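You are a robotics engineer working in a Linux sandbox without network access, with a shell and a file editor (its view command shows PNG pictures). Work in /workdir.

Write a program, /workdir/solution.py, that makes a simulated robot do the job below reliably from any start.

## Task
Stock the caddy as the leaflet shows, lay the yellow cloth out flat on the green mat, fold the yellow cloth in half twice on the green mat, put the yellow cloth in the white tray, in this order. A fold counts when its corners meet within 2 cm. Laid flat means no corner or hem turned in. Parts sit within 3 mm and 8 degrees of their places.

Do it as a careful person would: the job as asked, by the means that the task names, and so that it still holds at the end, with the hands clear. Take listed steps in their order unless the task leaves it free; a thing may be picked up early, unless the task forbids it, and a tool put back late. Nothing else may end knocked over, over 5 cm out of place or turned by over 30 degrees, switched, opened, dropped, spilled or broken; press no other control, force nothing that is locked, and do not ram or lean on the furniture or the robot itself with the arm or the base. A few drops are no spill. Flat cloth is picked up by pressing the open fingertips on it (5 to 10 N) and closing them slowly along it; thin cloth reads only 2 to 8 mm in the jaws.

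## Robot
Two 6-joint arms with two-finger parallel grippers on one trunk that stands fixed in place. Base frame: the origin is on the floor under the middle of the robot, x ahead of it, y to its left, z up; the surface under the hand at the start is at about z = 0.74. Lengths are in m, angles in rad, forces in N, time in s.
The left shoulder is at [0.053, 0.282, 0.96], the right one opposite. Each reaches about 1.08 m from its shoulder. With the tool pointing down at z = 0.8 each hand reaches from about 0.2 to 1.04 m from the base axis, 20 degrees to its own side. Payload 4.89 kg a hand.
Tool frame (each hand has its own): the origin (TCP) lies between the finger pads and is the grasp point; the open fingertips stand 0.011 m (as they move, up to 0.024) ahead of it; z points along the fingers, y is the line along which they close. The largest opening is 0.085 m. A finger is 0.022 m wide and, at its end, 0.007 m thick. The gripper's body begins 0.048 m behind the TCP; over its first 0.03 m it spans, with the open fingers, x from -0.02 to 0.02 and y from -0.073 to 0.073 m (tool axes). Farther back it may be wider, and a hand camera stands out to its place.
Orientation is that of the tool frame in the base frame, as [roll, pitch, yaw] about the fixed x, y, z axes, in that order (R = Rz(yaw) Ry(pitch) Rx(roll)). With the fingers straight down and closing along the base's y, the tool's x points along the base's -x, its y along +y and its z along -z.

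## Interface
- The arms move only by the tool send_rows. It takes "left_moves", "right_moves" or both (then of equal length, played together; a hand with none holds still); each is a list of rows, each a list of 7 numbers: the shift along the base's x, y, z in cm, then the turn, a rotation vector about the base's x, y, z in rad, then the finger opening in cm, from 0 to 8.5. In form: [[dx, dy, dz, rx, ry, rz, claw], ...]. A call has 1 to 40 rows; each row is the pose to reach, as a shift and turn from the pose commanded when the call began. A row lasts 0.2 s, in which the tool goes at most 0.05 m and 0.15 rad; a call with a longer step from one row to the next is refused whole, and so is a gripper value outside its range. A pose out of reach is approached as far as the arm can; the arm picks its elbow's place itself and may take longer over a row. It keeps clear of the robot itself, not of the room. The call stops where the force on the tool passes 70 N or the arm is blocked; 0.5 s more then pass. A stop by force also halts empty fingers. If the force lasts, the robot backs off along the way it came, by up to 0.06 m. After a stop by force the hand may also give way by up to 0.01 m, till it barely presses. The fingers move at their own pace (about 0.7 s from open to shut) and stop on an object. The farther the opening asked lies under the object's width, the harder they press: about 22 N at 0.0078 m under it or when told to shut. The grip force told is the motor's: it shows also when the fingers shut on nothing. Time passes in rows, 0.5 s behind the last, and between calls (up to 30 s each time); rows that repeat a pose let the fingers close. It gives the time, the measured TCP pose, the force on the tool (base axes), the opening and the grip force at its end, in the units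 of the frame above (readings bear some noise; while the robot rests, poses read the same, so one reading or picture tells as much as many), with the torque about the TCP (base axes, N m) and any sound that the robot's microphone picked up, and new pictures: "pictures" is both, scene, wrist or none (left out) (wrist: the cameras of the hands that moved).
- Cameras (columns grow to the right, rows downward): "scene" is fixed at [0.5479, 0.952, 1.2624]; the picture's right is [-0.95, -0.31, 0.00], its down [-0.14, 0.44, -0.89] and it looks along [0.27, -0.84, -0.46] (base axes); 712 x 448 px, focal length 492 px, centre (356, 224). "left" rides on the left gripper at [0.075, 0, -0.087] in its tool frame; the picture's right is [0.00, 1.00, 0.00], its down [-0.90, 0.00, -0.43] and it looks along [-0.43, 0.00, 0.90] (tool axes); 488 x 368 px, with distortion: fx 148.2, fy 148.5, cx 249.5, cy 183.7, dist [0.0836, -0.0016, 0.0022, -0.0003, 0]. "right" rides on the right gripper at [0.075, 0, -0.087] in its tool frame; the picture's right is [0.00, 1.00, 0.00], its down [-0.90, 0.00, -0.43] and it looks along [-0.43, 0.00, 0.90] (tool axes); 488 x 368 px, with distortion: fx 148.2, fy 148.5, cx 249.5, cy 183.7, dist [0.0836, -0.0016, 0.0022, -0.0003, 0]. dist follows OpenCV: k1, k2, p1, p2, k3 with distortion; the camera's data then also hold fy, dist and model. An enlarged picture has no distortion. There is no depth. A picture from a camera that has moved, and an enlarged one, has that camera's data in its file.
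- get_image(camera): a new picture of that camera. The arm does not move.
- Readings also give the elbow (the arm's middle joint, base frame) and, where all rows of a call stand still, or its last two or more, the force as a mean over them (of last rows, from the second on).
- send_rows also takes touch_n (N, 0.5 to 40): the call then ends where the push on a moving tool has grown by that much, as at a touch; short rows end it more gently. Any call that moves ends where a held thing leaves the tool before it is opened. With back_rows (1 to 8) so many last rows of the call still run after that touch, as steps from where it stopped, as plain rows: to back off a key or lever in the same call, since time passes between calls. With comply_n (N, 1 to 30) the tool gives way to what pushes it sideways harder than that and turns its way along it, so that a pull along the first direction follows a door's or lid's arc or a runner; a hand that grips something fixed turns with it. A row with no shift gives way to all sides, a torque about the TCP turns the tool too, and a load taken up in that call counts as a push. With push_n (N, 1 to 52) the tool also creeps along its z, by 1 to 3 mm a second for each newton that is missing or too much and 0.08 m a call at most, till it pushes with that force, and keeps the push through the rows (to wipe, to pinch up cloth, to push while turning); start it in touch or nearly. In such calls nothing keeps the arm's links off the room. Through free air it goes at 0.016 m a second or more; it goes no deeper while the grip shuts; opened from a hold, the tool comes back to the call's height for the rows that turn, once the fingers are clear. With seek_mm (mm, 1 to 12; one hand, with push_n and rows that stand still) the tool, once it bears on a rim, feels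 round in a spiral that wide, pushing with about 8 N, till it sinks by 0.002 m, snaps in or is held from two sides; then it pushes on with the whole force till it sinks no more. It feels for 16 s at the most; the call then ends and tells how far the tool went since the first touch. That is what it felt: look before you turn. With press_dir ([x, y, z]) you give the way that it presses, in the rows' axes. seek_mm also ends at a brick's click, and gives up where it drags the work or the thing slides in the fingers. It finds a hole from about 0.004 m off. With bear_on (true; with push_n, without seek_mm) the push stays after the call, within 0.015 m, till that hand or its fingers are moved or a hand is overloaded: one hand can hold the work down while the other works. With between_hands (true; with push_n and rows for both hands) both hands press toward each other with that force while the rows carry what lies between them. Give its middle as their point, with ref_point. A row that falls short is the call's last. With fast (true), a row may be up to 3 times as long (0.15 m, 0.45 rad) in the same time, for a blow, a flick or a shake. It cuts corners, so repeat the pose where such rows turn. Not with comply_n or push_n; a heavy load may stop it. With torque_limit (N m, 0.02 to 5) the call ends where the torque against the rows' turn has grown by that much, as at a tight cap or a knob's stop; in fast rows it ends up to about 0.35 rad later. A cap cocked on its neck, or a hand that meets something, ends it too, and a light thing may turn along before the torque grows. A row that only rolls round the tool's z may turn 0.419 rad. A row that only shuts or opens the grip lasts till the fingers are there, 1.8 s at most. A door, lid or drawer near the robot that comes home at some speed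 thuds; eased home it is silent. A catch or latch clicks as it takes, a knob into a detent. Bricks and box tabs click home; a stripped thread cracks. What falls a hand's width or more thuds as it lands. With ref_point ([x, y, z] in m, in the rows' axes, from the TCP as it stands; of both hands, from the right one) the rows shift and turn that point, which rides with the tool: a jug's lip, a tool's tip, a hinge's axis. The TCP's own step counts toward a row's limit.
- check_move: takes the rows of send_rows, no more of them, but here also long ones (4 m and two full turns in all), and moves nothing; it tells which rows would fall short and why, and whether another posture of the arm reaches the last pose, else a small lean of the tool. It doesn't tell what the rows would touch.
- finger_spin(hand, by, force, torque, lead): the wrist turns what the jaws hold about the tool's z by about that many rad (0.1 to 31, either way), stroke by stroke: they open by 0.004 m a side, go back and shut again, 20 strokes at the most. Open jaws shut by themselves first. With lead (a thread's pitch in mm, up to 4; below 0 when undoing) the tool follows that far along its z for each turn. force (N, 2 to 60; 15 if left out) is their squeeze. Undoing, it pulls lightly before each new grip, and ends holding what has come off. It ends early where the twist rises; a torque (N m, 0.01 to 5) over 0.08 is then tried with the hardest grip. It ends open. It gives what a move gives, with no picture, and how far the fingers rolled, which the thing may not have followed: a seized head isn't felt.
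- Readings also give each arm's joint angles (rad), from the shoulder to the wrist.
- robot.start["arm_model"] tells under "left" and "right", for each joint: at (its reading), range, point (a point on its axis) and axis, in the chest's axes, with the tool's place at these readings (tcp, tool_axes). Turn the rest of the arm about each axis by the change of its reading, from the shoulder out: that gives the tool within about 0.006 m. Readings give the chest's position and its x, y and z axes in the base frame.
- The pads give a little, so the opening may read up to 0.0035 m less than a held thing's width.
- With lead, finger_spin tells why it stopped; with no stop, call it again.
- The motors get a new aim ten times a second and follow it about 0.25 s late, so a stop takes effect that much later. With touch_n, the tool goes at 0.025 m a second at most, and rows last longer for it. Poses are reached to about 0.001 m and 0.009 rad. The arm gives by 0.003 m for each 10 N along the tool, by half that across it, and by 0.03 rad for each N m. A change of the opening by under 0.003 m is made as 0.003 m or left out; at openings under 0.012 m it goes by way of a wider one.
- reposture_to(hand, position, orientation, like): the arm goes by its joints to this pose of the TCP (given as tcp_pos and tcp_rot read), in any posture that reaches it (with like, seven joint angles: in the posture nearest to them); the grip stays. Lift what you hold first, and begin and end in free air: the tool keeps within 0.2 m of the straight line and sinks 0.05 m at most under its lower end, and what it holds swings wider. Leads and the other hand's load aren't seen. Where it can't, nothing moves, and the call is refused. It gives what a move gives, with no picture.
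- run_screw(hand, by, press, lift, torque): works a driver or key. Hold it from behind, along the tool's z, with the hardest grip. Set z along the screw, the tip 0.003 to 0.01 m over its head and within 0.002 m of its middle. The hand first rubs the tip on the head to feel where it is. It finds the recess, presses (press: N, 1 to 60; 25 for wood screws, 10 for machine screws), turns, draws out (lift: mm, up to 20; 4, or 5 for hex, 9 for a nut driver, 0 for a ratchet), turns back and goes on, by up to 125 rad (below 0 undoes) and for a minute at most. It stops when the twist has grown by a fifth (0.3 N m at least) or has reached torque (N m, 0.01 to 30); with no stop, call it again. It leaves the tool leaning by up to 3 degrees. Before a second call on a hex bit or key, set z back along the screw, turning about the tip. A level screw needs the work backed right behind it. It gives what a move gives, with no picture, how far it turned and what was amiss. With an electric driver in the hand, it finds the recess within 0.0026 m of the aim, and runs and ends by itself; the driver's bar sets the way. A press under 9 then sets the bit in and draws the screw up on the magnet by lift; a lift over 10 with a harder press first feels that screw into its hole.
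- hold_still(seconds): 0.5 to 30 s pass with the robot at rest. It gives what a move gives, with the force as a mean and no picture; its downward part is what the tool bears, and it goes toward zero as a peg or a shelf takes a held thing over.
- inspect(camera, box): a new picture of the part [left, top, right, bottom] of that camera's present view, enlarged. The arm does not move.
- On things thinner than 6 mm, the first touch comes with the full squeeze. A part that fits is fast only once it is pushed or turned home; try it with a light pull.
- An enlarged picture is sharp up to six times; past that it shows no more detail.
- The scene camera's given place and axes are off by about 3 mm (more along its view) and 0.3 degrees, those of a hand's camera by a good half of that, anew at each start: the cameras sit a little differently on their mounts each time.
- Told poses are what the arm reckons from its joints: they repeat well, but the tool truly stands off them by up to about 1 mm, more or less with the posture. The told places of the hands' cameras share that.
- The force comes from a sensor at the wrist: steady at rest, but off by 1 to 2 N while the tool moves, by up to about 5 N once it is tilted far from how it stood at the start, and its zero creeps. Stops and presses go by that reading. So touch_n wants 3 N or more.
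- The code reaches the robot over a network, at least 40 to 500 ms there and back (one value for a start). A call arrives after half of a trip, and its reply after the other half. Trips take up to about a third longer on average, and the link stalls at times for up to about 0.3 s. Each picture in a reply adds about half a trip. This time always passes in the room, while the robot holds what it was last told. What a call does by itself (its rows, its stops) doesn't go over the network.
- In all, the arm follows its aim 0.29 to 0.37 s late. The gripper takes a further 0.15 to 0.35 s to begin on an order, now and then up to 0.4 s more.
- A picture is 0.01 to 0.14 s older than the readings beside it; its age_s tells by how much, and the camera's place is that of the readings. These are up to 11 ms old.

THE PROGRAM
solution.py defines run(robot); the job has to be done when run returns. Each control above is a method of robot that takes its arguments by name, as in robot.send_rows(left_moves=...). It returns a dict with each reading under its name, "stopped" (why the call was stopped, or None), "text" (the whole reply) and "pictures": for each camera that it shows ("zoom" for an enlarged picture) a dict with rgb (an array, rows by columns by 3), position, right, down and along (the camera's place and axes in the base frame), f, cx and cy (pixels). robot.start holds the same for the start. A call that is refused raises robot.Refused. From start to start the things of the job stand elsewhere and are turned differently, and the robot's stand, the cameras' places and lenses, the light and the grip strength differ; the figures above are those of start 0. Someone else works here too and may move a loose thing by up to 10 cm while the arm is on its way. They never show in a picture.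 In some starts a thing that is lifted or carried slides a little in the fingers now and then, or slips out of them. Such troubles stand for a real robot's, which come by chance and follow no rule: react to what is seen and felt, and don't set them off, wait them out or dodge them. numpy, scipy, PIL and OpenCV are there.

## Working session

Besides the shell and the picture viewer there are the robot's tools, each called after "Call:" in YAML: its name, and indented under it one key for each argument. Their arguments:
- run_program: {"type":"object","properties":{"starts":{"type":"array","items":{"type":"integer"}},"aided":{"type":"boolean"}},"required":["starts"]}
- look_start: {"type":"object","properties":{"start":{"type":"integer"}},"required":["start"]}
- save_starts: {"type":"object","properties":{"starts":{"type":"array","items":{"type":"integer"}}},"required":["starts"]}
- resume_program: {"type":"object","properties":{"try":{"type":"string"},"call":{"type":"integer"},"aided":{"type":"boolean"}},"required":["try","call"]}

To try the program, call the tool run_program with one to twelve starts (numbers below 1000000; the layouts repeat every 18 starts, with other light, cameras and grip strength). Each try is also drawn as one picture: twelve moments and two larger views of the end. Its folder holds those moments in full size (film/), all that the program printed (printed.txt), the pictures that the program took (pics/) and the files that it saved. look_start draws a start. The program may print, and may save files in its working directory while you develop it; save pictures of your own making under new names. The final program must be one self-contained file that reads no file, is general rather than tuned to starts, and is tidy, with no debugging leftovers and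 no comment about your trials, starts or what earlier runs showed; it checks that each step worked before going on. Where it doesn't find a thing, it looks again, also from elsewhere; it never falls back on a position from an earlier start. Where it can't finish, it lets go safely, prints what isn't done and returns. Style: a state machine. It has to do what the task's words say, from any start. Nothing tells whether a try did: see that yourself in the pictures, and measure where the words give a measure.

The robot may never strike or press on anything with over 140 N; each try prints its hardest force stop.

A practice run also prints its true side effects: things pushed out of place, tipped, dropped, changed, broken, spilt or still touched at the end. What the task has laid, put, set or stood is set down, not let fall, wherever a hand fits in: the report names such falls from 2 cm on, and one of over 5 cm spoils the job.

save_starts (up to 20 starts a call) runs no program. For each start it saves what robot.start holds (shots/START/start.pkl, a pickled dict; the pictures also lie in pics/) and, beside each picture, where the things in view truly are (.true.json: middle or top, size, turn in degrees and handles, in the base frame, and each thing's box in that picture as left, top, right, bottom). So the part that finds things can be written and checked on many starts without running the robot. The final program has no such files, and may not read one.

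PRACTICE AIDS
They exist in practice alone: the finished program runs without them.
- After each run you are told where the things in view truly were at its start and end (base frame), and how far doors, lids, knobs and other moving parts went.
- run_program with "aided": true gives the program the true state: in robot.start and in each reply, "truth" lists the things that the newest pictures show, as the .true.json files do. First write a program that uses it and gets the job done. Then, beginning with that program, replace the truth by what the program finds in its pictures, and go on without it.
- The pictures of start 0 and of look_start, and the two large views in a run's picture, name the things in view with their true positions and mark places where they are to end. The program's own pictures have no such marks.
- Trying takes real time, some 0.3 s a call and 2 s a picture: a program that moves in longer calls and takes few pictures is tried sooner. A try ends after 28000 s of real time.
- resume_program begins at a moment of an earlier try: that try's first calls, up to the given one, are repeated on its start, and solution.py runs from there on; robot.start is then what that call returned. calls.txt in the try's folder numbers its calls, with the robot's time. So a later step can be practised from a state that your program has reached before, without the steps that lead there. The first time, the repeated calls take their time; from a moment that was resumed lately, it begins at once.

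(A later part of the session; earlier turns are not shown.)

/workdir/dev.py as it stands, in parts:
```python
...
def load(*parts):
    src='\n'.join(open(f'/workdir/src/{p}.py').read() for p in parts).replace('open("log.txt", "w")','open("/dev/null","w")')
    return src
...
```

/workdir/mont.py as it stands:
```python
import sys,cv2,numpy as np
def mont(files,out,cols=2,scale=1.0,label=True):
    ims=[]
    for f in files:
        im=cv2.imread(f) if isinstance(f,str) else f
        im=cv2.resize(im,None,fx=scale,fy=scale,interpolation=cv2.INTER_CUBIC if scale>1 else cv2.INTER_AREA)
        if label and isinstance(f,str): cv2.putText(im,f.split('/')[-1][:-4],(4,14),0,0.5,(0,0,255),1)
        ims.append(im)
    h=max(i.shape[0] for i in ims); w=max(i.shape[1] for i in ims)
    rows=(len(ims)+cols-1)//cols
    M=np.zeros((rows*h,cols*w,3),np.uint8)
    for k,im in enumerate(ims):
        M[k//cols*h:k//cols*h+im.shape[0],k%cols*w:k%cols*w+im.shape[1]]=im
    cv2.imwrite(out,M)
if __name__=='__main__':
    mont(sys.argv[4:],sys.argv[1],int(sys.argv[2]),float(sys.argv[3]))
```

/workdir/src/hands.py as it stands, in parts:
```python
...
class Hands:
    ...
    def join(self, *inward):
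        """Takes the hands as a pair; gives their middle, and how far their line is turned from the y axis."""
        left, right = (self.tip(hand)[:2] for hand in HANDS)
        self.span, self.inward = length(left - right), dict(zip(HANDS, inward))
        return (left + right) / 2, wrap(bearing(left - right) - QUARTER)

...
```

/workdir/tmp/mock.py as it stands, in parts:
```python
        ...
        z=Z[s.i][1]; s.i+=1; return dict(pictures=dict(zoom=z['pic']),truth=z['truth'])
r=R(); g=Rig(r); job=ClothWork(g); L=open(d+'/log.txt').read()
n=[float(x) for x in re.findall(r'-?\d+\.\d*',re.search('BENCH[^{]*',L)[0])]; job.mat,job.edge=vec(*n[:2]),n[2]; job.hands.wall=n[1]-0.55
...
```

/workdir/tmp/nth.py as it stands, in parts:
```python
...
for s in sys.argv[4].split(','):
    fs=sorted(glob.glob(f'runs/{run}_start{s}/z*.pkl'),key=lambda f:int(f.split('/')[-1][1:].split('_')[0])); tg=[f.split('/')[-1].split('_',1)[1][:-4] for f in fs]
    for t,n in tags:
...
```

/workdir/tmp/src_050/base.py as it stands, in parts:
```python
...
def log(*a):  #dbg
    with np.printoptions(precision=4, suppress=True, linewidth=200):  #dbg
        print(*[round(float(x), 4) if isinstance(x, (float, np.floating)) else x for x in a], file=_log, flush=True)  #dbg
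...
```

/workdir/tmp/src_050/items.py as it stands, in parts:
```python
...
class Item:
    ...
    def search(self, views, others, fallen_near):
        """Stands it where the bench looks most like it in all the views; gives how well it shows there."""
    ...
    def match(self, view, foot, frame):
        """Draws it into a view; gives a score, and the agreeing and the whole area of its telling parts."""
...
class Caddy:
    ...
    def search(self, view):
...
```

View /workdir/tmp/m.png

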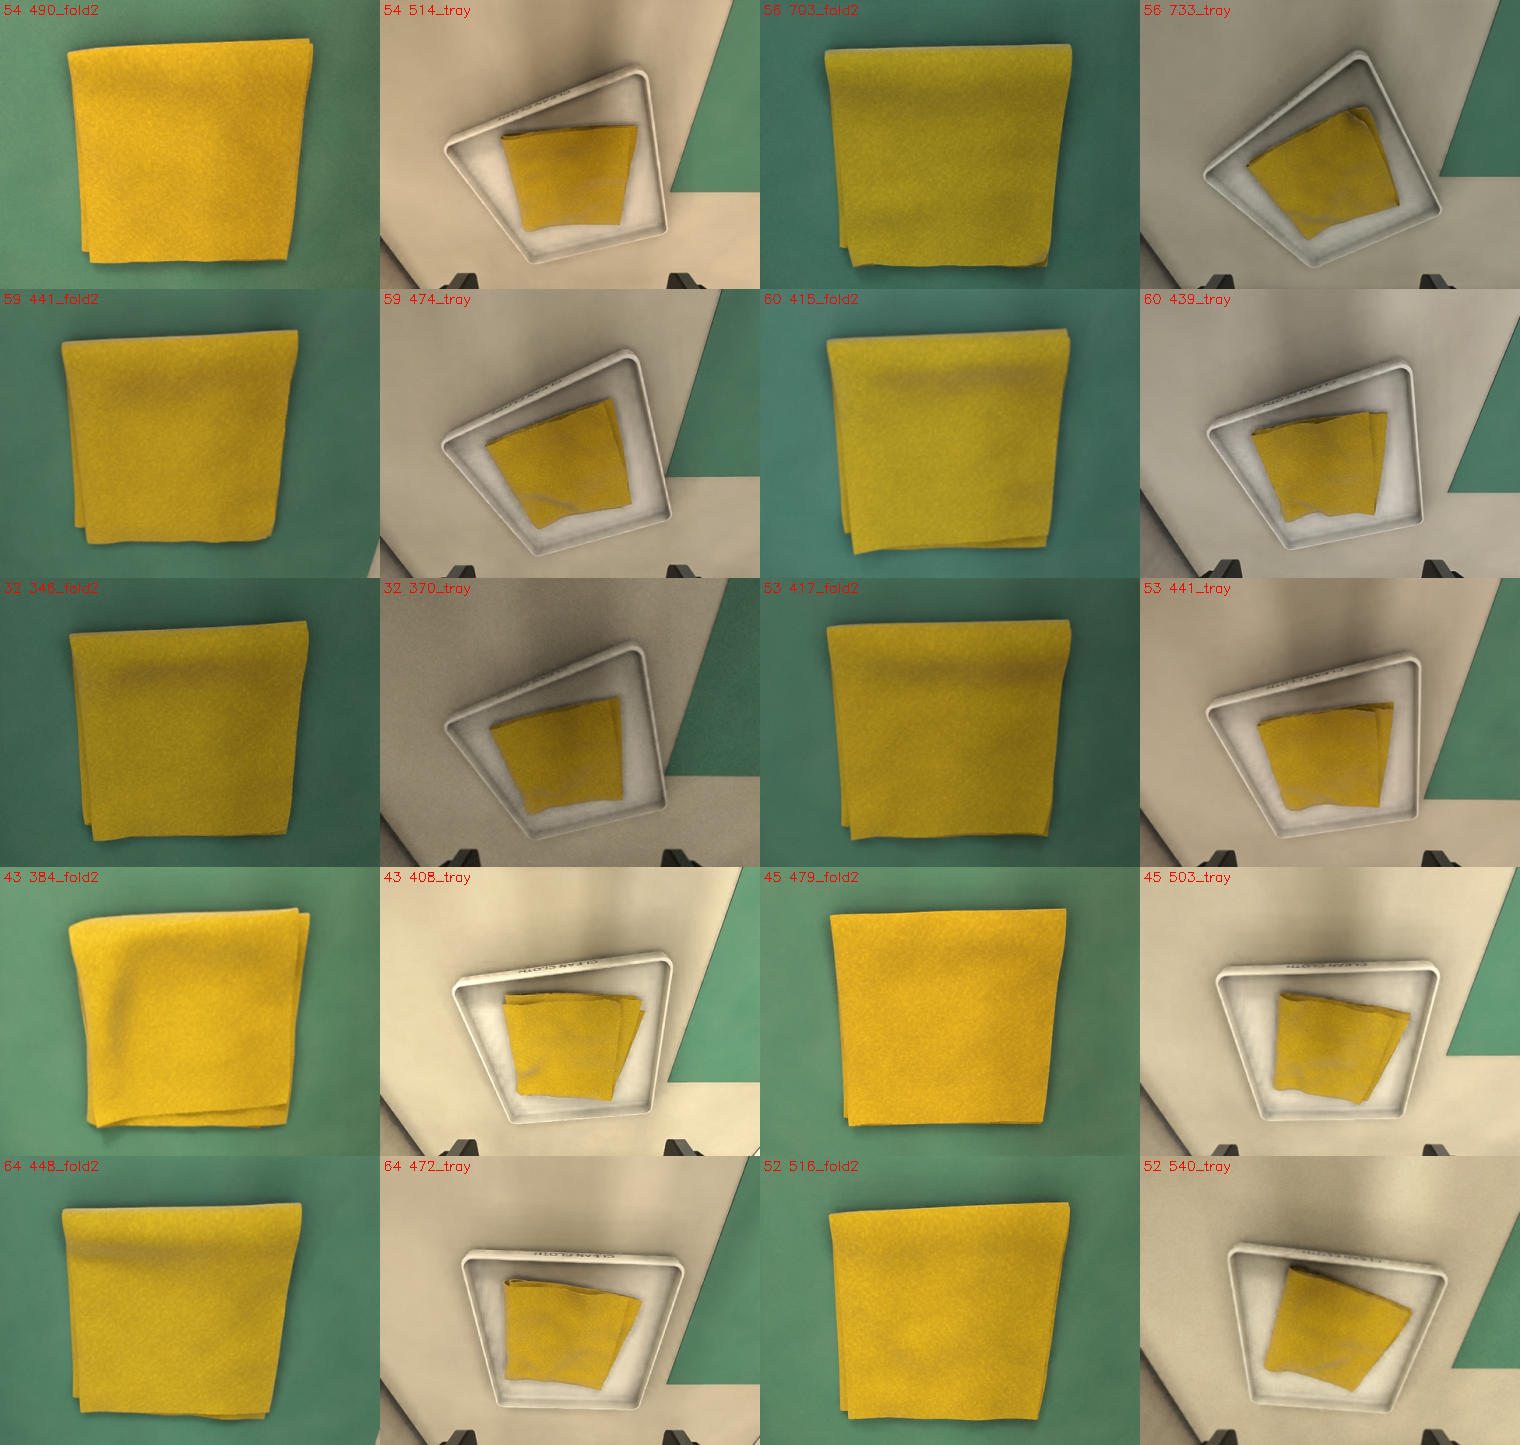

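```bash
cd /workdir && cat > tmp/third.py <<'EOF'
import sys,glob,pickle,cv2,numpy as np,re
sys.path.insert(0,'.')
from mont import mont
ims=[]; W=300
for d in sorted(glob.glob(f'runs/{sys.argv[1]}_start*')):
    L=open(d+'/log.txt').read().split('\n'); blocks=[]; cur=None
    for l in L:
        if l.startswith('STATE'): cur=[l]; blocks.append(cur)
        elif cur is not None: cur.append(l)
    for b in blocks:
        if b[0].split()[1]==sys.argv[2] and any(l.startswith('FAIL') for l in b)==(len(sys.argv)<4):
            print(d[5:],b[0]); print('\n'.join('    '+l[:110] for l in b[1:] if not l.startswith('  ')))
            z=[(int(m[1]),m[2]) for l in b for m in [re.match(r'  #(\d+) zoom \w+ (\w+)',l)] if m]
            tr=[x for x in z if x[1].startswith('trail')]
            pick=[next((x for x in z if x[1].startswith('hang')),None),tr[0] if tr else None,tr[-1] if len(tr)>1 else None,next((x for x in z if x[1]=='grip'),None),next((x for x in z if x[1]=='fail'),None)]
            for x in pick:
                if x is None: ims.append(np.zeros((int(W*0.762),W,3),np.uint8)); continue
                im=pickle.load(open(f'{d}/z{x[0]:03d}_{x[1]}.pkl','rb'))['pic']['rgb'][:,:,::-1].copy()
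                if im.shape[1]>500: im=im[:,62:650]
                im=cv2.resize(im,(W,int(W*0.762)),interpolation=cv2.INTER_AREA)
                cv2.putText(im,f"{d[14:]} {x[0]} {x[1]}",(3,14),0,0.45,(0,0,255),1); ims.append(im)
mont(ims,'tmp/m.png',5,1.0)
EOF
python3 tmp/third.py 051 third_corner
```

```text
051_start45 STATE third_corner 359.1
    SPAN 0.2514 True
    overhang 0.0333 0.0055 C([0.611 0.007] a61 b1.1 f5.6)
    overhang 0.0366 -0.0095 C([ 0.607 -0.008] a56 b1.1 f5.8)
    overhang 0.0373 -0.0266 C([ 0.606 -0.025] a52 b1.9 f6.6)
    overhang 0.0356 -0.044 C([ 0.606 -0.043] a50 b2.6 f7.5)
    overhang 0.0354 -0.0624 C([ 0.605 -0.061] a45 b4.0 f9.0)
    overhang 0.0323 -0.0764 C([ 0.606 -0.075] a43 b6.7 f11.5)
    overhang 0.0253 -0.1003 C([ 0.615 -0.095] a49 b5.5 f9.4)
    overhang 0.0189 -0.1134 C([ 0.618 -0.11 ] a46 b8.2 f11.6)
    CORNER C([ 0.618 -0.11 ] a46 b8.2 f11.6) 0.2478
    FAIL third_corner the third corner doesn't trail open
051_start47 STATE third_corner 740.2
    SPAN 0.2594 True
    overhang -0.0034 0.013 C([0.599 0.015] a89 b0.9 f1.7)
    CORNER C([0.599 0.015] a89 b0.9 f1.7) 0.2613
    FAIL third_corner the third corner doesn't trail open
051_start49 STATE third_corner 512.1
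    SPAN 0.2576 True
    overhang 0.008 0.0159 C([0.634 0.021] a58 b4.1 f7.5)
    CORNER C([0.634 0.021] a58 b4.1 f7.5) 0.245
    FAIL third_corner the third corner doesn't trail open
051_start49 STATE third_corner 688.1
    SPAN 0.2529 True
    overhang 0.0428 0.0014 C([0.606 0.003] a51 b0.4 f8.4)
    overhang 0.0383 -0.0156 C([ 0.611 -0.014] a67 b0.4 f5.7)
    CORNER C([ 0.611 -0.014] a67 b0.4 f5.7) 0.2485
    SLANT 0.8115
    EDGE {'left': 0.0084} 1.45 0.0043
    FAIL third_corner the third corner doesn't trail open
051_start52 STATE third_corner 490.2
    SPAN 0.2588 True
    overhang 0.0593 -0.028 C([ 0.583 -0.026] a111 b2.3 f4.6)
    overhang 0.0573 -0.043 C([ 0.585 -0.045] a110 b2.4 f4.7)
    overhang 0.0553 -0.065 C([ 0.585 -0.064] a107 b3.6 f5.3)
    overhang 0.0533 -0.075 C([ 0.588 -0.077] a110 b3.0 f5.3)
    overhang 0.0519 -0.0881 C([ 0.588 -0.089] a108 b3.6 f6.2)
    overhang 0.0496 -0.1022 C([ 0.73  -0.215] a79 b2.0 f4.4)
    overhang 0.0463 -0.1181 C([ 0.739 -0.224] a64 b9.4 f12.5)
    overhang 0.043 -0.1242 C([ 0.597 -0.126] a110 b3.8 f7.0)
    overhang 0.038 -0.1369 C([ 0.603 -0.134] a113 b3.1 f7.0)
    overhang 0.033 -0.1482 C([ 0.609 -0.146] a111 b2.3 f6.0)
    overhang 0.0249 -0.1584 C([ 0.619 -0.157] a120 b0.5 f5.2)
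    overhang 0.0166 -0.1695 C([ 0.626 -0.168] a123 b1.5 f6.6)
    CORNER C([ 0.626 -0.168] a123 b1.5 f6.6) 0.2767
    FAIL third_corner the third corner doesn't trail open
051_start54 STATE third_corner 420.7
    SPAN 0.2544 True
    overhang -0.0072 -0.0057 C([ 0.602 -0.005] a88 b0.6 f1.3)
    CORNER C([ 0.602 -0.005] a88 b0.6 f1.3) 0.2431
    FAIL third_corner the third corner doesn't trail open
051_start56 STATE third_corner 482.0
    SPAN 0.2172 True
    overhang 0.049 -0.0289 C([ 0.694 -0.11 ] a164 b0.0 f11.5)
    overhang 0.0468 -0.0457 C([ 0.548 -0.049] a132 b1.1 f7.0)
    overhang 0.0439 -0.0637 C([ 0.694 -0.152] a165 b0.0 f11.1)
    overhang 0.0436 -0.0779 C([ 0.698 -0.217] a25 b6.2 f14.7)
    overhang 0.0416 -0.0925 C([ 0.676 -0.203] a92 b1.1 f3.5)
    overhang 0.04 -0.088 C([ 0.691 -0.217] a62 b9.5 f11.9)
    overhang 0.0409 -0.0991 C([ 0.553 -0.097] a120 b2.2 f7.5)
    overhang 0.0386 -0.1145 C([ 0.557 -0.133] a116 b2.7 f7.4)
    overhang 0.0359 -0.1294 C([ 0.557 -0.127] a111 b2.9 f6.8)
    overhang 0.0339 -0.1459 C([ 0.556 -0.147] a87 b6.2 f7.2)
    overhang 0.0309 -0.1627 C([ 0.561 -0.164] a82 b3.8 f4.1)
    CORNER C([ 0.561 -0.164] a82 b3.8 f4.1) 0.2816
    SLANT 0.451
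    EDGE {'left': 0.0025} 1.45 0
    FAIL third_corner the third corner doesn't trail open
```

View /workdir/tmp/m.png

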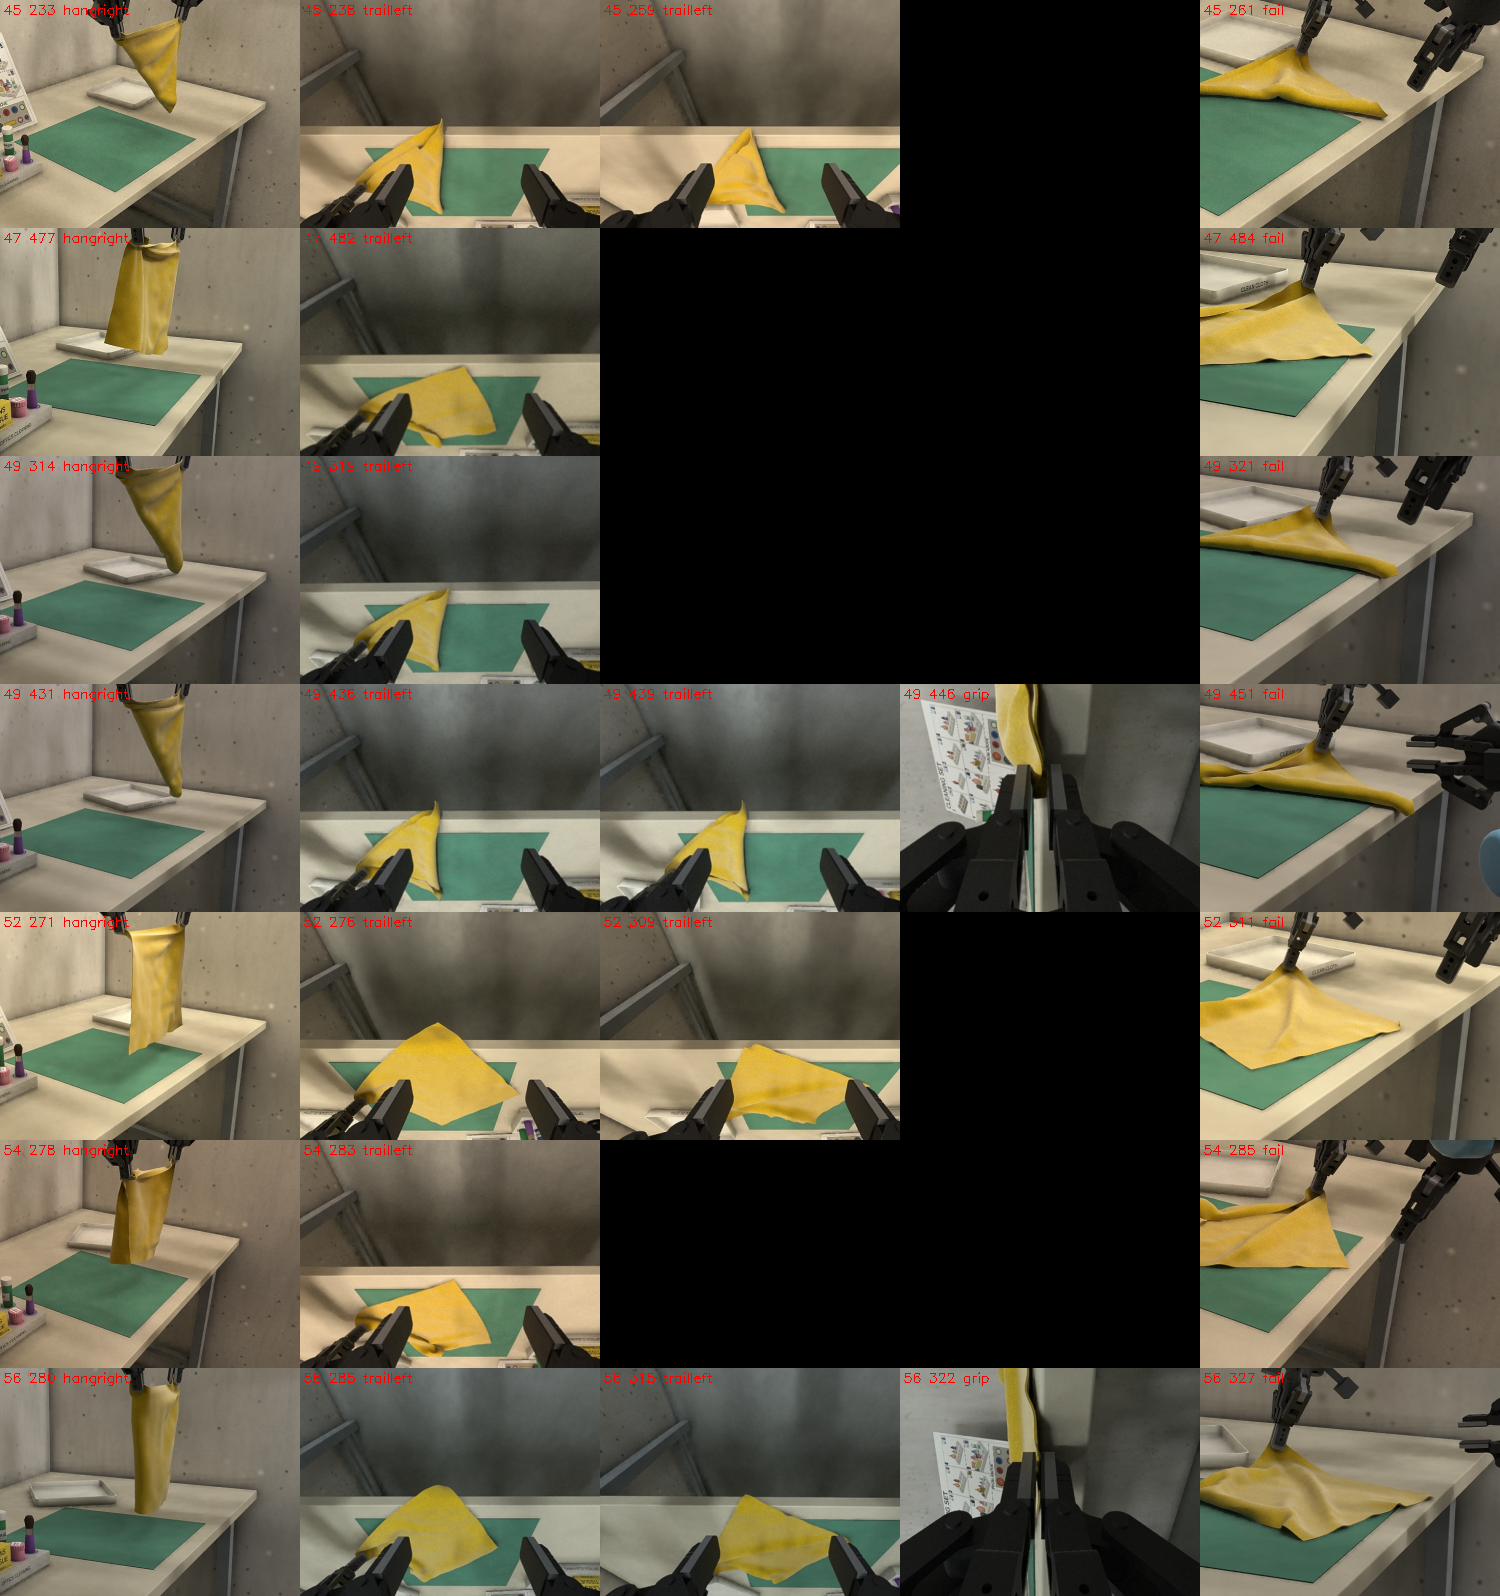

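```bash
cd /workdir && cat > tmp/hang.py <<'EOF'
import sys,glob,pickle,numpy as np,re
from scipy.spatial.transform import Rotation as R
np.set_printoptions(precision=0,suppress=True,linewidth=220,floatmode='fixed')
def tip(L,h): return np.array(L[h+'_tcp_pos'])+0.0235*R.from_euler('xyz',L[h+'_tcp_rot']).as_matrix()[:,2]
for run in sys.argv[1].split(','):
  for d in sorted(glob.glob(f'runs/{run}_start*')):
    fs=sorted(glob.glob(d+'/z*.pkl'),key=lambda f:int(f.split('/')[-1][1:].split('_')[0]))
    edge=float(re.search(r'BENCH \[.*?\] ([\d.]+)',open(d+'/log.txt').read())[1])
    for i,f in enumerate(fs):
        if f.endswith('_hangright.pkl') and i+1<len(fs) and 'trail' in fs[i+1]:
            z=pickle.load(open(f,'rb')); c=[t for t in z['truth'] if t['name']=='yellow cloth']
            z2=pickle.load(open(fs[i+1],'rb')); c2=[t for t in z2['truth'] if t['name']=='yellow cloth']
            if not c or not c2: continue
            p=np.array(c[0]['own_corners']); r,l=tip(z['last'],'right'),tip(z['last'],'left')
            D=np.linalg.norm(p-r,axis=1).argmin(); n=[(D+1)%4,(D+3)%4]; C=min(n,key=lambda k:np.linalg.norm(p[k]-l)); A=sum(n)-C; B=(D+2)%4
            q=np.array(c2[0]['own_corners']); r2=tip(z2['last'],'right')
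            print(d[5:].replace('start',''),f.split('/')[-1][1:4],'D-r',(p[D]-r)*1e3,'C-l',(p[C]-l)*1e3,'A-r',(p[A]-r)*1e3,'B-l',(p[B]-l)*1e3,'| A',(q[A]-(edge,0,0.74))*1e3,'B',(q[B]-(edge,0,0.74))*1e3,'r',(r2-(edge,0,0.74))*1e3)
EOF
python3 tmp/hang.py 046,050,051
```

```text
046_12 099 D-r [ -1. -11.  20.] C-l [ 2.  5. 16.] A-r [   9.   17. -273.] B-l [ -26.   -6. -214.] | A [-24. -16.  -7.] B [245.  98.   9.] r [ 129. -235.   33.]
046_13 116 D-r [ 0.  3. 22.] C-l [-25.   6.  32.] A-r [  20.    4. -265.] B-l [  41.   32. -229.] | A [-3.  3.  2.] B [240. 166.   3.] r [ 129. -187.   33.]
046_13 253 D-r [-0.  5. 22.] C-l [ 4.  7. 21.] A-r [   8.   -9. -260.] B-l [  -9.  -37. -178.] | A [-23.  20. -13.] B [218.  81.   4.] r [ 129. -186.   32.]
046_14 118 D-r [ 0.  2. 21.] C-l [ 3.  5. 16.] A-r [   4.  -33. -264.] B-l [  41.   -4. -276.] | A [ -6. -93. -49.] B [176.  70.   4.] r [ 129. -285.   32.]
046_15 118 D-r [ 0. -1. 21.] C-l [ 3.  6. 17.] A-r [ -12.  -29. -270.] B-l [  51.   -2. -271.] | A [-19. -39. -43.] B [194. 126.   4.] r [ 129. -236.   32.]
046_15 332 D-r [ 0.  5. 10.] C-l [ 1.  6. 17.] A-r [  14.  -35. -266.] B-l [  26.   -2. -276.] | A [ -9. -45. -52.] B [190. 122.   3.] r [ 129. -236.   32.]
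046_2 098 D-r [ 0.  2. 21.] C-l [32.  6. 18.] A-r [  -1.  -46. -262.] B-l [  56.    4. -277.] | A [-21. -42. -40.] B [168.  44.   4.] r [ 129. -237.   32.]
046_2 284 D-r [ 0.  7. 24.] C-l [ 4.  7. 19.] A-r [ -18.  -20. -240.] B-l [  11.   -2. -276.] | A [-26. -77. -20.] B [176. 117.  10.] r [ 128. -239.   32.]
046_3 109 D-r [-0. -3. 22.] C-l [ 5.  6. 16.] A-r [  -5.  -34. -266.] B-l [  -1. -271.    2.] | A [ -36. -101.  -29.] B [ 102. -308.   39.] r [ 129. -286.   32.]
046_3 231 D-r [  0. -10.   7.] C-l [ 4.  6. 15.] A-r [  16.   13. -282.] B-l [  24.    5. -234.] | A [-19. -64. -13.] B [241.  54.   3.] r [ 129. -285.   32.]
046_5 223 D-r [ 0.  2. 19.] C-l [-3.  7. 21.] A-r [   9.  -36. -262.] B-l [  25.   -9. -240.] | A [ -34. -101.  -26.] B [213.  35.   3.] r [ 129. -284.   32.]
046_7 109 D-r [ 0.  2. 22.] C-l [12.  8. 20.] A-r [  -7.  -15. -264.] B-l [ -31.    8. -256.] | A [-24. -45. -39.] B [180. 136.   5.] r [ 129. -237.   32.]
046_9 116 D-r [-0. -1. 23.] C-l [-4.  8. 22.] A-r [  -7.  -14. -271.] B-l [  37.   13. -261.] | A [-19.  12. -32.] B [212. 170.   5.] r [ 129. -185.   32.]
050_31 121 D-r [-0. -2. 20.] C-l [0. 3. 5.] A-r [  12.  -16. -269.] B-l [  38.   14. -263.] | A [-21.  20. -27.] B [214. 181.   3.] r [ 129. -187.   32.]
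050_33 128 D-r [-0.  1. 25.] C-l [ 1.  5. 14.] A-r [   1.  -29. -266.] B-l [  28.  -10. -279.] | A [-23. -18. -38.] B [192. 156.   5.] r [ 129. -216.   32.]
050_34 123 D-r [ 0.  4. 22.] C-l [ 2.  7. 19.] A-r [   5.  -36. -261.] B-l [  35.   -3. -274.] | A [-13. -24. -45.] B [190. 149.   1.] r [ 128. -216.   33.]
050_34 337 D-r [-0. -3. 21.] C-l [ 3.  8. 19.] A-r [  22.  -16. -272.] B-l [  33.    4. -274.] | A [-25.  -9. -26.] B [209. 157.   1.] r [ 129. -216.   32.]
050_35 133 D-r [  0. -11.  19.] C-l [-7.  6. 16.] A-r [   2.   -5. -278.] B-l [  26.   21. -259.] | A [-19.  -1. -26.] B [222. 150.   7.] r [ 129. -216.   32.]
050_36 108 D-r [ 0. -1. 24.] C-l [-10.   8.  21.] A-r [  13.  -25. -262.] B-l [ -17.    9. -222.] | A [-39. -15.  -9.] B [227. 112.   5.] r [ 129. -214.   32.]
050_37 116 D-r [-0.  1. 23.] C-l [-0.  8. 20.] A-r [   2.  -27. -265.] B-l [  30.   -1. -272.] | A [-24. -14. -31.] B [203. 154.   3.] r [ 129. -216.   32.]
050_38 176 D-r [-0. -0. 22.] C-l [ 3.  9. 23.] A-r [  13.   20. -256.] B-l [  51.   30. -197.] | A [ 2.  4. -4.] B [270. 112.   3.] r [ 129. -216.   31.]
050_40 194 D-r [ 1. -2. 19.] C-l [ 5.  6. 18.] A-r [  12.  -29. -269.] B-l [  11.    8. -276.] | A [-17. -20. -44.] B [196. 150.   1.] r [ 129. -215.   31.]
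050_41 114 D-r [-0.  3. 20.] C-l [8. 3. 9.] A-r [   4.  -41. -262.] B-l [   9.   -5. -288.] | A [ -7. -28. -53.] B [176. 154.   1.] r [ 129. -216.   32.]
050_42 111 D-r [ -0. -10.  19.] C-l [-6.  6. 15.] A-r [  -4.  -10. -273.] B-l [  40.   13. -260.] | A [-29.  -6. -10.] B [220. 151.   3.] r [ 129. -217.   32.]
050_44 106 D-r [-0. -1. 23.] C-l [ 2.  7. 17.] A-r [  16.  -25. -264.] B-l [   6.    3. -276.] | A [ -8. -24. -42.] B [185. 151.   2.] r [ 129. -216.   32.]
050_46 105 D-r [-0. -4. 18.] C-l [ 5.  9. 23.] A-r [ -20.  -12. -274.] B-l [   8.    9. -268.] | A [-38. -10. -20.] B [204. 152.   1.] r [ 129. -216.   32.]
051_32 259 D-r [-0.  1. 21.] C-l [ 4.  7. 19.] A-r [   1.  -27. -265.] B-l [  27.    0. -274.] | A [-14. -20. -40.] B [194. 152.   2.] r [ 128. -216.   32.]
051_43 281 D-r [ 1.  4. 21.] C-l [ 3.  5. 15.] A-r [ -13.  -35. -261.] B-l [  15.   -6. -282.] | A [-18. -30. -54.] B [171. 156.   5.] r [ 129. -216.   32.]
051_45 233 D-r [-1.  6. 11.] C-l [ 5.  8. 21.] A-r [  11.   -8. -265.] B-l [   1. -261.   20.] | A [-34.   7.  -5.] B [ 124. -197.   53.] r [ 129. -187.   32.]
051_45 396 D-r [ 0.  4. 24.] C-l [-12.   5.  12.] A-r [  34.   -4. -258.] B-l [  19.   35. -192.] | A [-21.   4.  -6.] B [253. 116.   3.] r [ 129. -187.   32.]
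051_47 293 D-r [ 0.  4. 22.] C-l [ 4.  5. 13.] A-r [   3.  -39. -259.] B-l [   8.   -7. -284.] | A [-10. -33. -50.] B [173. 153.   5.] r [ 129. -216.   32.]
051_47 477 D-r [ 0. -2. 16.] C-l [ 1.  8. 23.] A-r [  13.   38. -265.] B-l [  63.   19. -198.] | A [ 3. 15.  1.] B [280. 106.   3.] r [ 129. -216.   33.]
051_49 314 D-r [  0. -15.  18.] C-l [ 2.  6. 18.] A-r [  -2.  -12. -260.] B-l [  -9. -239.   24.] | A [-22.  20.  16.] B [ 147. -172.   57.] r [ 130. -186.   32.]
051_49 431 D-r [ 0. -7. 22.] C-l [ 3.  4. 10.] A-r [   0.  -24. -252.] B-l [  -0. -252.   24.] | A [-32.  -5. -15.] B [ 132. -187.   56.] r [ 129. -185.   32.]
051_52 271 D-r [-0.  0. 22.] C-l [ 7.  6. 16.] A-r [ -14.  -18. -259.] B-l [ -27.    1. -262.] | A [-25. -37. -47.] B [155. 152.   2.] r [ 129. -215.   32.]
051_52 416 D-r [ 0. -1. 22.] C-l [ 4.  7. 18.] A-r [ -10.  -44. -263.] B-l [  29.  -15. -266.] | A [-38. -25. -39.] B [186. 119.   1.] r [ 129. -216.   32.]
051_53 337 D-r [ 1. -0. 21.] C-l [-3.  2.  5.] A-r [ -11.    6. -269.] B-l [ -25.   22. -218.] | A [-30.  -3.  -7.] B [230. 129.   3.] r [ 129. -216.   31.]
051_54 278 D-r [ 0. -1. 22.] C-l [ 3.  6. 19.] A-r [  18.   24. -264.] B-l [ -20.   -5. -198.] | A [ 8. -6.  1.] B [288.  94.   3.] r [ 129. -216.   32.]
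051_54 390 D-r [-1. -1. 18.] C-l [-1.  7. 21.] A-r [  25.  -37. -264.] B-l [  -0.    8. -230.] | A [-29. -24. -41.] B [209. 110.   3.] r [ 129. -216.   32.]
051_56 280 D-r [-0.  1. 23.] C-l [13. -2. 22.] A-r [  32.  -36. -258.] B-l [  -7. -119. -241.] | A [-11. -27. -45.] B [102.  51.  19.] r [ 129. -216.   32.]
051_56 467 D-r [ 0.  2. 24.] C-l [-10.   1.   4.] A-r [  20.  -10. -267.] B-l [   1. -148. -211.] | A [-18.  -8. -24.] B [78.  1.  3.] r [ 129. -216.   32.]
051_56 614 D-r [-1. -9. 20.] C-l [-14.   4.   9.] A-r [ -17.   -0. -272.] B-l [  33.   17. -252.] | A [-33.  -6.  -3.] B [217. 153.   3.] r [ 129. -216.   32.]
051_59 354 D-r [ 0.  1. 21.] C-l [ 6.  6. 16.] A-r [  -2.  -33. -265.] B-l [  14.    1. -279.] | A [-15. -22. -42.] B [192. 149.   5.] r [ 129. -216.   32.]
051_60 327 D-r [ 0.  2. 19.] C-l [ 2.  6. 18.] A-r [   6.  -32. -264.] B-l [   6.    3. -278.] | A [-14. -23. -44.] B [190. 151.   3.] r [ 129. -216.   32.]
051_64 360 D-r [-0. -2. 23.] C-l [ 8.  7. 20.] A-r [  11.  -33. -265.] B-l [  27.    5. -272.] | A [-21. -17. -35.] B [205. 147.   1.] r [ 128. -216.   32.]
```

```bash
cd /workdir && for d in runs/0{46,50,51}_start*; do echo -n "${d#runs/}: "; awk '/^STATE/{s=$2} /^SPAN PC/{printf "PC %s ",$3} /^CORNER/&&s=="second_corner"{for(i=1;i<=NF;i++) if($i~/^a[0-9]/) printf "%s %s d%s ", $i,$(i+1),$NF} /^EDGE/&&s=="second_corner"{printf "w%s | ", $3} /^FAIL/&&s~/corner|lay/{printf "F(%s) ", $2}' $d/log.txt; echo; done; awk '/^STATE third/{n++} n==1' runs/051_start52/log.txt | grep "^   cloth\|^overhang" | head -26 | cut -c1-190
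```

```text
046_start10: F(first_corner) PC 0.3582 a93 b0.7 d0.2921 w0.0021} | F(third_corner) 
046_start12: PC 0.3339 a71 b4.6 d0.2627 w0.002} | 
046_start13: PC 0.3555 a75 b2.7 d0.2897 w0.0015} | F(third_corner) PC 0.3365 a84 b2.0 d0.2418 w0.002} | F(third_corner) 
046_start14: PC 0.3466 a76 b2.6 d0.2861 w0.0016} | 
046_start15: PC 0.3579 a73 b3.1 d0.2807 w0.0015} | PC 0.3482 a82 b3.0 d0.2899 w0.0015} | 
046_start16: PC 0.3343 a76 b2.9 d0.2908 w0.0021} | F(third_corner) PC 0.3292 a90 b2.6 d0.2904 w0.0021} | F(third_corner) 
046_start17: F(first_corner) F(first_corner) 
046_start2: PC 0.3324 a80 b2.4 d0.2693 w0.0019} | PC 0.3601 a95 b2.3 d0.293 w0.0019} | F(third_corner) 
046_start3: PC 0.3531 a82 b2.5 d0.2576 w0.002} | F(third_corner) PC 0.342 a77 b3.2 d0.2653 w0.002} | 
046_start5: PC 0.3638 a73 b2.9 d0.2993 w0.0017} | F(third_corner) PC 0.3355 a83 b2.5 d0.2653 w0.0017} | 
046_start7: PC 0.3497 a74 b3.4 d0.2493 w0.0016} | 
046_start9: PC 0.3557 a75 b2.4 d0.2869 w0.0017} | 
050_start31: PC 0.3686 a79 b2.7 d0.2888 w0.0021} | 
050_start33: PC 0.3443 a76 b2.8 d0.2888 w0.002} | 
050_start34: PC 0.3709 a83 b2.2 d0.2912 w0.0017} | PC 0.2915 a75 b2.2 d0.2835 w0.0017} | 
050_start35: F(first_corner) PC 0.356 a78 b2.4 d0.2886 w0.0016} | 
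050_start36: PC 0.3537 a75 b3.1 d0.245 w0.0019} | F(first_corner) 
050_start37: PC 0.3433 a74 b3.0 d0.2879 w0.0016} | F(first_corner) 
050_start38: PC 0.3141 a79 b2.3 d0.2528 w0.0022} | F(third_corner) PC 0.3399 a103 b1.5 d0.2569 w0.0025} | F(second_corner) 
050_start40: F(first_corner) PC 0.3227 a70 b1.6 d0.2834 w0.0016} | F(lay_out) 
050_start41: PC 0.3624 a79 b2.8 d0.2861 w0.0014} | 
050_start42: PC 0.3551 a75 b2.4 d0.2882 w0.0021} | 
050_start44: PC 0.3498 a73 b3.8 d0.2832 w0.002} | 
050_start46: PC 0.2953 a78 b1.2 d0.259 w0.0016} | 
051_start32: PC 0.3473 a76 b3.5 d0.2855 w0.0016} | 
051_start43: PC 0.3692 a84 b2.6 d0.2929 w0.002} | 
051_start45: PC 0.3232 a74 b2.9 d0.2773 w0.0024} | F(third_corner) PC 0.3481 a88 b1.6 d0.2375 w0.002} | 
051_start47: PC 0.3746 a82 b2.8 d0.2896 w0.002} | PC 0.3532 a88 b2.5 d0.2402 w0.0015} | F(third_corner) PC 0.3013 a93 b1.6 d0.2618 F(second_corner) 
051_start49: F(first_corner) PC 0.3087 a73 b4.2 d0.274 w0.0019} | F(third_corner) PC 0.3486 a75 b5.6 d0.2783 w0.0024} | F(third_corner) 
051_start52: PC 0.3501 a79 b2.8 d0.2471 w0.002} | F(third_corner) PC 0.334 a84 b2.1 d0.2883 w0.002} | 
051_start53: F(first_corner) F(first_corner) PC 0.3466 a77 b2.8 d0.2516 w0.0015} | 
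051_start54: PC 0.362 a78 b3.3 d0.2602 w0.0019} | F(third_corner) PC 0.3566 a83 b3.0 d0.2621 w0.0015} | 
051_start56: PC 0.3247 a78 b2.6 d0.267 w0.002} | F(third_corner) PC 0.3649 a77 b3.2 d0.2465 w0.002} | PC 0.3617 a80 b2.9 d0.2879 w0.002} | 
051_start59: PC 0.3501 a78 b2.7 d0.2833 w0.0021} | 
051_start60: PC 0.3605 a80 b2.4 d0.2872 w0.0017} | 
051_start64: F(first_corner) PC 0.3311 a86 b1.3 d0.2733 F(second_corner) PC 0.3559 a80 b2.8 d0.2801 w0.0019} | 
   cloth [265, 278, 280, 282, 386, 395] [[0.754, -0.229, 1.094], [0.761, 0.036, 1.088], [0.727, 0.031, 0.81], [0.74, -0.247, 0.813]] 0.14 1.094
   cloth [261, 266, 272, 295, 375, 383] [[0.776, -0.219, 0.794], [0.997, -0.067, 0.746], [0.799, 0.152, 0.742], [0.619, -0.037, 0.693]] 0.94 0.794
overhang 0.0593 -0.028 C([ 0.583 -0.026] a111 b2.3 f4.6)
   cloth [263, 270, 273, 294, 380, 385] [[0.787, -0.231, 0.794], [0.996, -0.067, 0.746], [0.797, 0.15, 0.741], [0.62, -0.053, 0.695]] 0.94 0.794
overhang 0.0573 -0.043 C([ 0.585 -0.045] a110 b2.4 f4.7)
   cloth [266, 268, 277, 293, 381, 388] [[0.798, -0.241, 0.794], [0.996, -0.067, 0.745], [0.792, 0.143, 0.741], [0.618, -0.069, 0.701]] 0.94 0.794
overhang 0.0553 -0.065 C([ 0.585 -0.064] a107 b3.6 f5.3)
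   cloth [266, 267, 279, 291, 380, 388] [[0.807, -0.248, 0.794], [0.996, -0.067, 0.745], [0.788, 0.136, 0.744], [0.618, -0.082, 0.705]] 0.93 0.794
overhang 0.0533 -0.075 C([ 0.588 -0.077] a110 b3.0 f5.3)
   cloth [266, 269, 282, 289, 383, 390] [[0.816, -0.256, 0.794], [0.996, -0.066, 0.745], [0.783, 0.129, 0.744], [0.616, -0.096, 0.712]] 0.93 0.794
overhang 0.0519 -0.0881 C([ 0.588 -0.089] a108 b3.6 f6.2)
   cloth [265, 271, 283, 286, 384, 389] [[0.825, -0.262, 0.794], [0.996, -0.066, 0.745], [0.779, 0.121, 0.744], [0.616, -0.109, 0.716]] 0.92 0.794
overhang 0.0496 -0.1022 C([ 0.73  -0.215] a79 b2.0 f4.4)
   cloth [264, 272, 284, 285, 384, 390] [[0.834, -0.268, 0.794], [0.995, -0.065, 0.745], [0.774, 0.114, 0.744], [0.616, -0.122, 0.722]] 0.92 0.794
overhang 0.0463 -0.1181 C([ 0.739 -0.224] a64 b9.4 f12.5)
   cloth [263, 274, 282, 286, 385, 391] [[0.843, -0.274, 0.794], [0.995, -0.065, 0.745], [0.771, 0.107, 0.744], [0.617, -0.134, 0.728]] 0.92 0.794
overhang 0.043 -0.1242 C([ 0.597 -0.126] a110 b3.8 f7.0)
   cloth [262, 276, 280, 286, 384, 392] [[0.852, -0.279, 0.794], [0.994, -0.064, 0.745], [0.767, 0.1, 0.744], [0.619, -0.145, 0.733]] 0.91 0.794
overhang 0.038 -0.1369 C([ 0.603 -0.134] a113 b3.1 f7.0)
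   cloth [263, 275, 277, 286, 383, 392] [[0.861, -0.285, 0.793], [0.994, -0.063, 0.744], [0.764, 0.092, 0.744], [0.623, -0.157, 0.741]] 0.91 0.793
overhang 0.033 -0.1482 C([ 0.609 -0.146] a111 b2.3 f6.0)
   cloth [264, 273, 273, 287, 380, 392] [[0.87, -0.29, 0.794], [0.993, -0.062, 0.744], [0.762, 0.084, 0.744], [0.629, -0.17, 0.747]] 0.9 0.794
overhang 0.0249 -0.1584 C([ 0.619 -0.157] a120 b0.5 f5.2)
   cloth [263, 271, 272, 285, 376, 393] [[0.879, -0.294, 0.794], [0.993, -0.062, 0.744], [0.76, 0.077, 0.744], [0.636, -0.18, 0.75]] 0.9 0.794
overhang 0.0166 -0.1695 C([ 0.626 -0.168] a123 b1.5 f6.6)
   cloth [250, 272, 276, 284, 366, 397] [[0.929, -0.319, 0.794], [0.989, -0.054, 0.743], [0.755, 0.034, 0.744], [0.673, -0.238, 0.753]] 0.88 0.794
```

```bash
cd /workdir && cat > tmp/pick.py <<'EOF'
# pick.py W cols run_start:call ...
import sys,glob,pickle,cv2,numpy as np
sys.path.insert(0,'.')
from mont import mont
W,cols=int(sys.argv[1]),int(sys.argv[2]); ims=[]
for a in sys.argv[3:]:
    r,c=a.split(':'); run,s=r.split('_')
    fs=sorted(glob.glob(f'runs/{run}_start{s}/z*.pkl'),key=lambda f:int(f.split('/')[-1][1:].split('_')[0])); n=[int(f.split('/')[-1][1:].split('_')[0]) for f in fs]
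    for x in c.split(','):
        base,_,off=x.partition('~'); i=int(np.argmin(np.abs(np.array(n)-int(base))))-int(off or 0); f=fs[i]
        im=pickle.load(open(f,'rb'))['pic']['rgb'][:,:,::-1].copy()
        if im.shape[1]>500: im=im[:,62:650]
        im=cv2.resize(im,(W,int(W*0.762)),interpolation=cv2.INTER_AREA)
        cv2.putText(im,f"{r} {f.split('/')[-1][1:-4]}",(3,14),0,0.45,(0,0,255),1); ims.append(im)
mont(ims,'tmp/m.png',cols,1.0)
EOF
python3 tmp/pick.py 380 4 051_45:233~3,233~2,233~1,233 051_49:314~3,314~2,314~1,314,431~3,431~2,431~1,431 046_3:109~3,109~2,109~1,109
```

```text
(no output)
```

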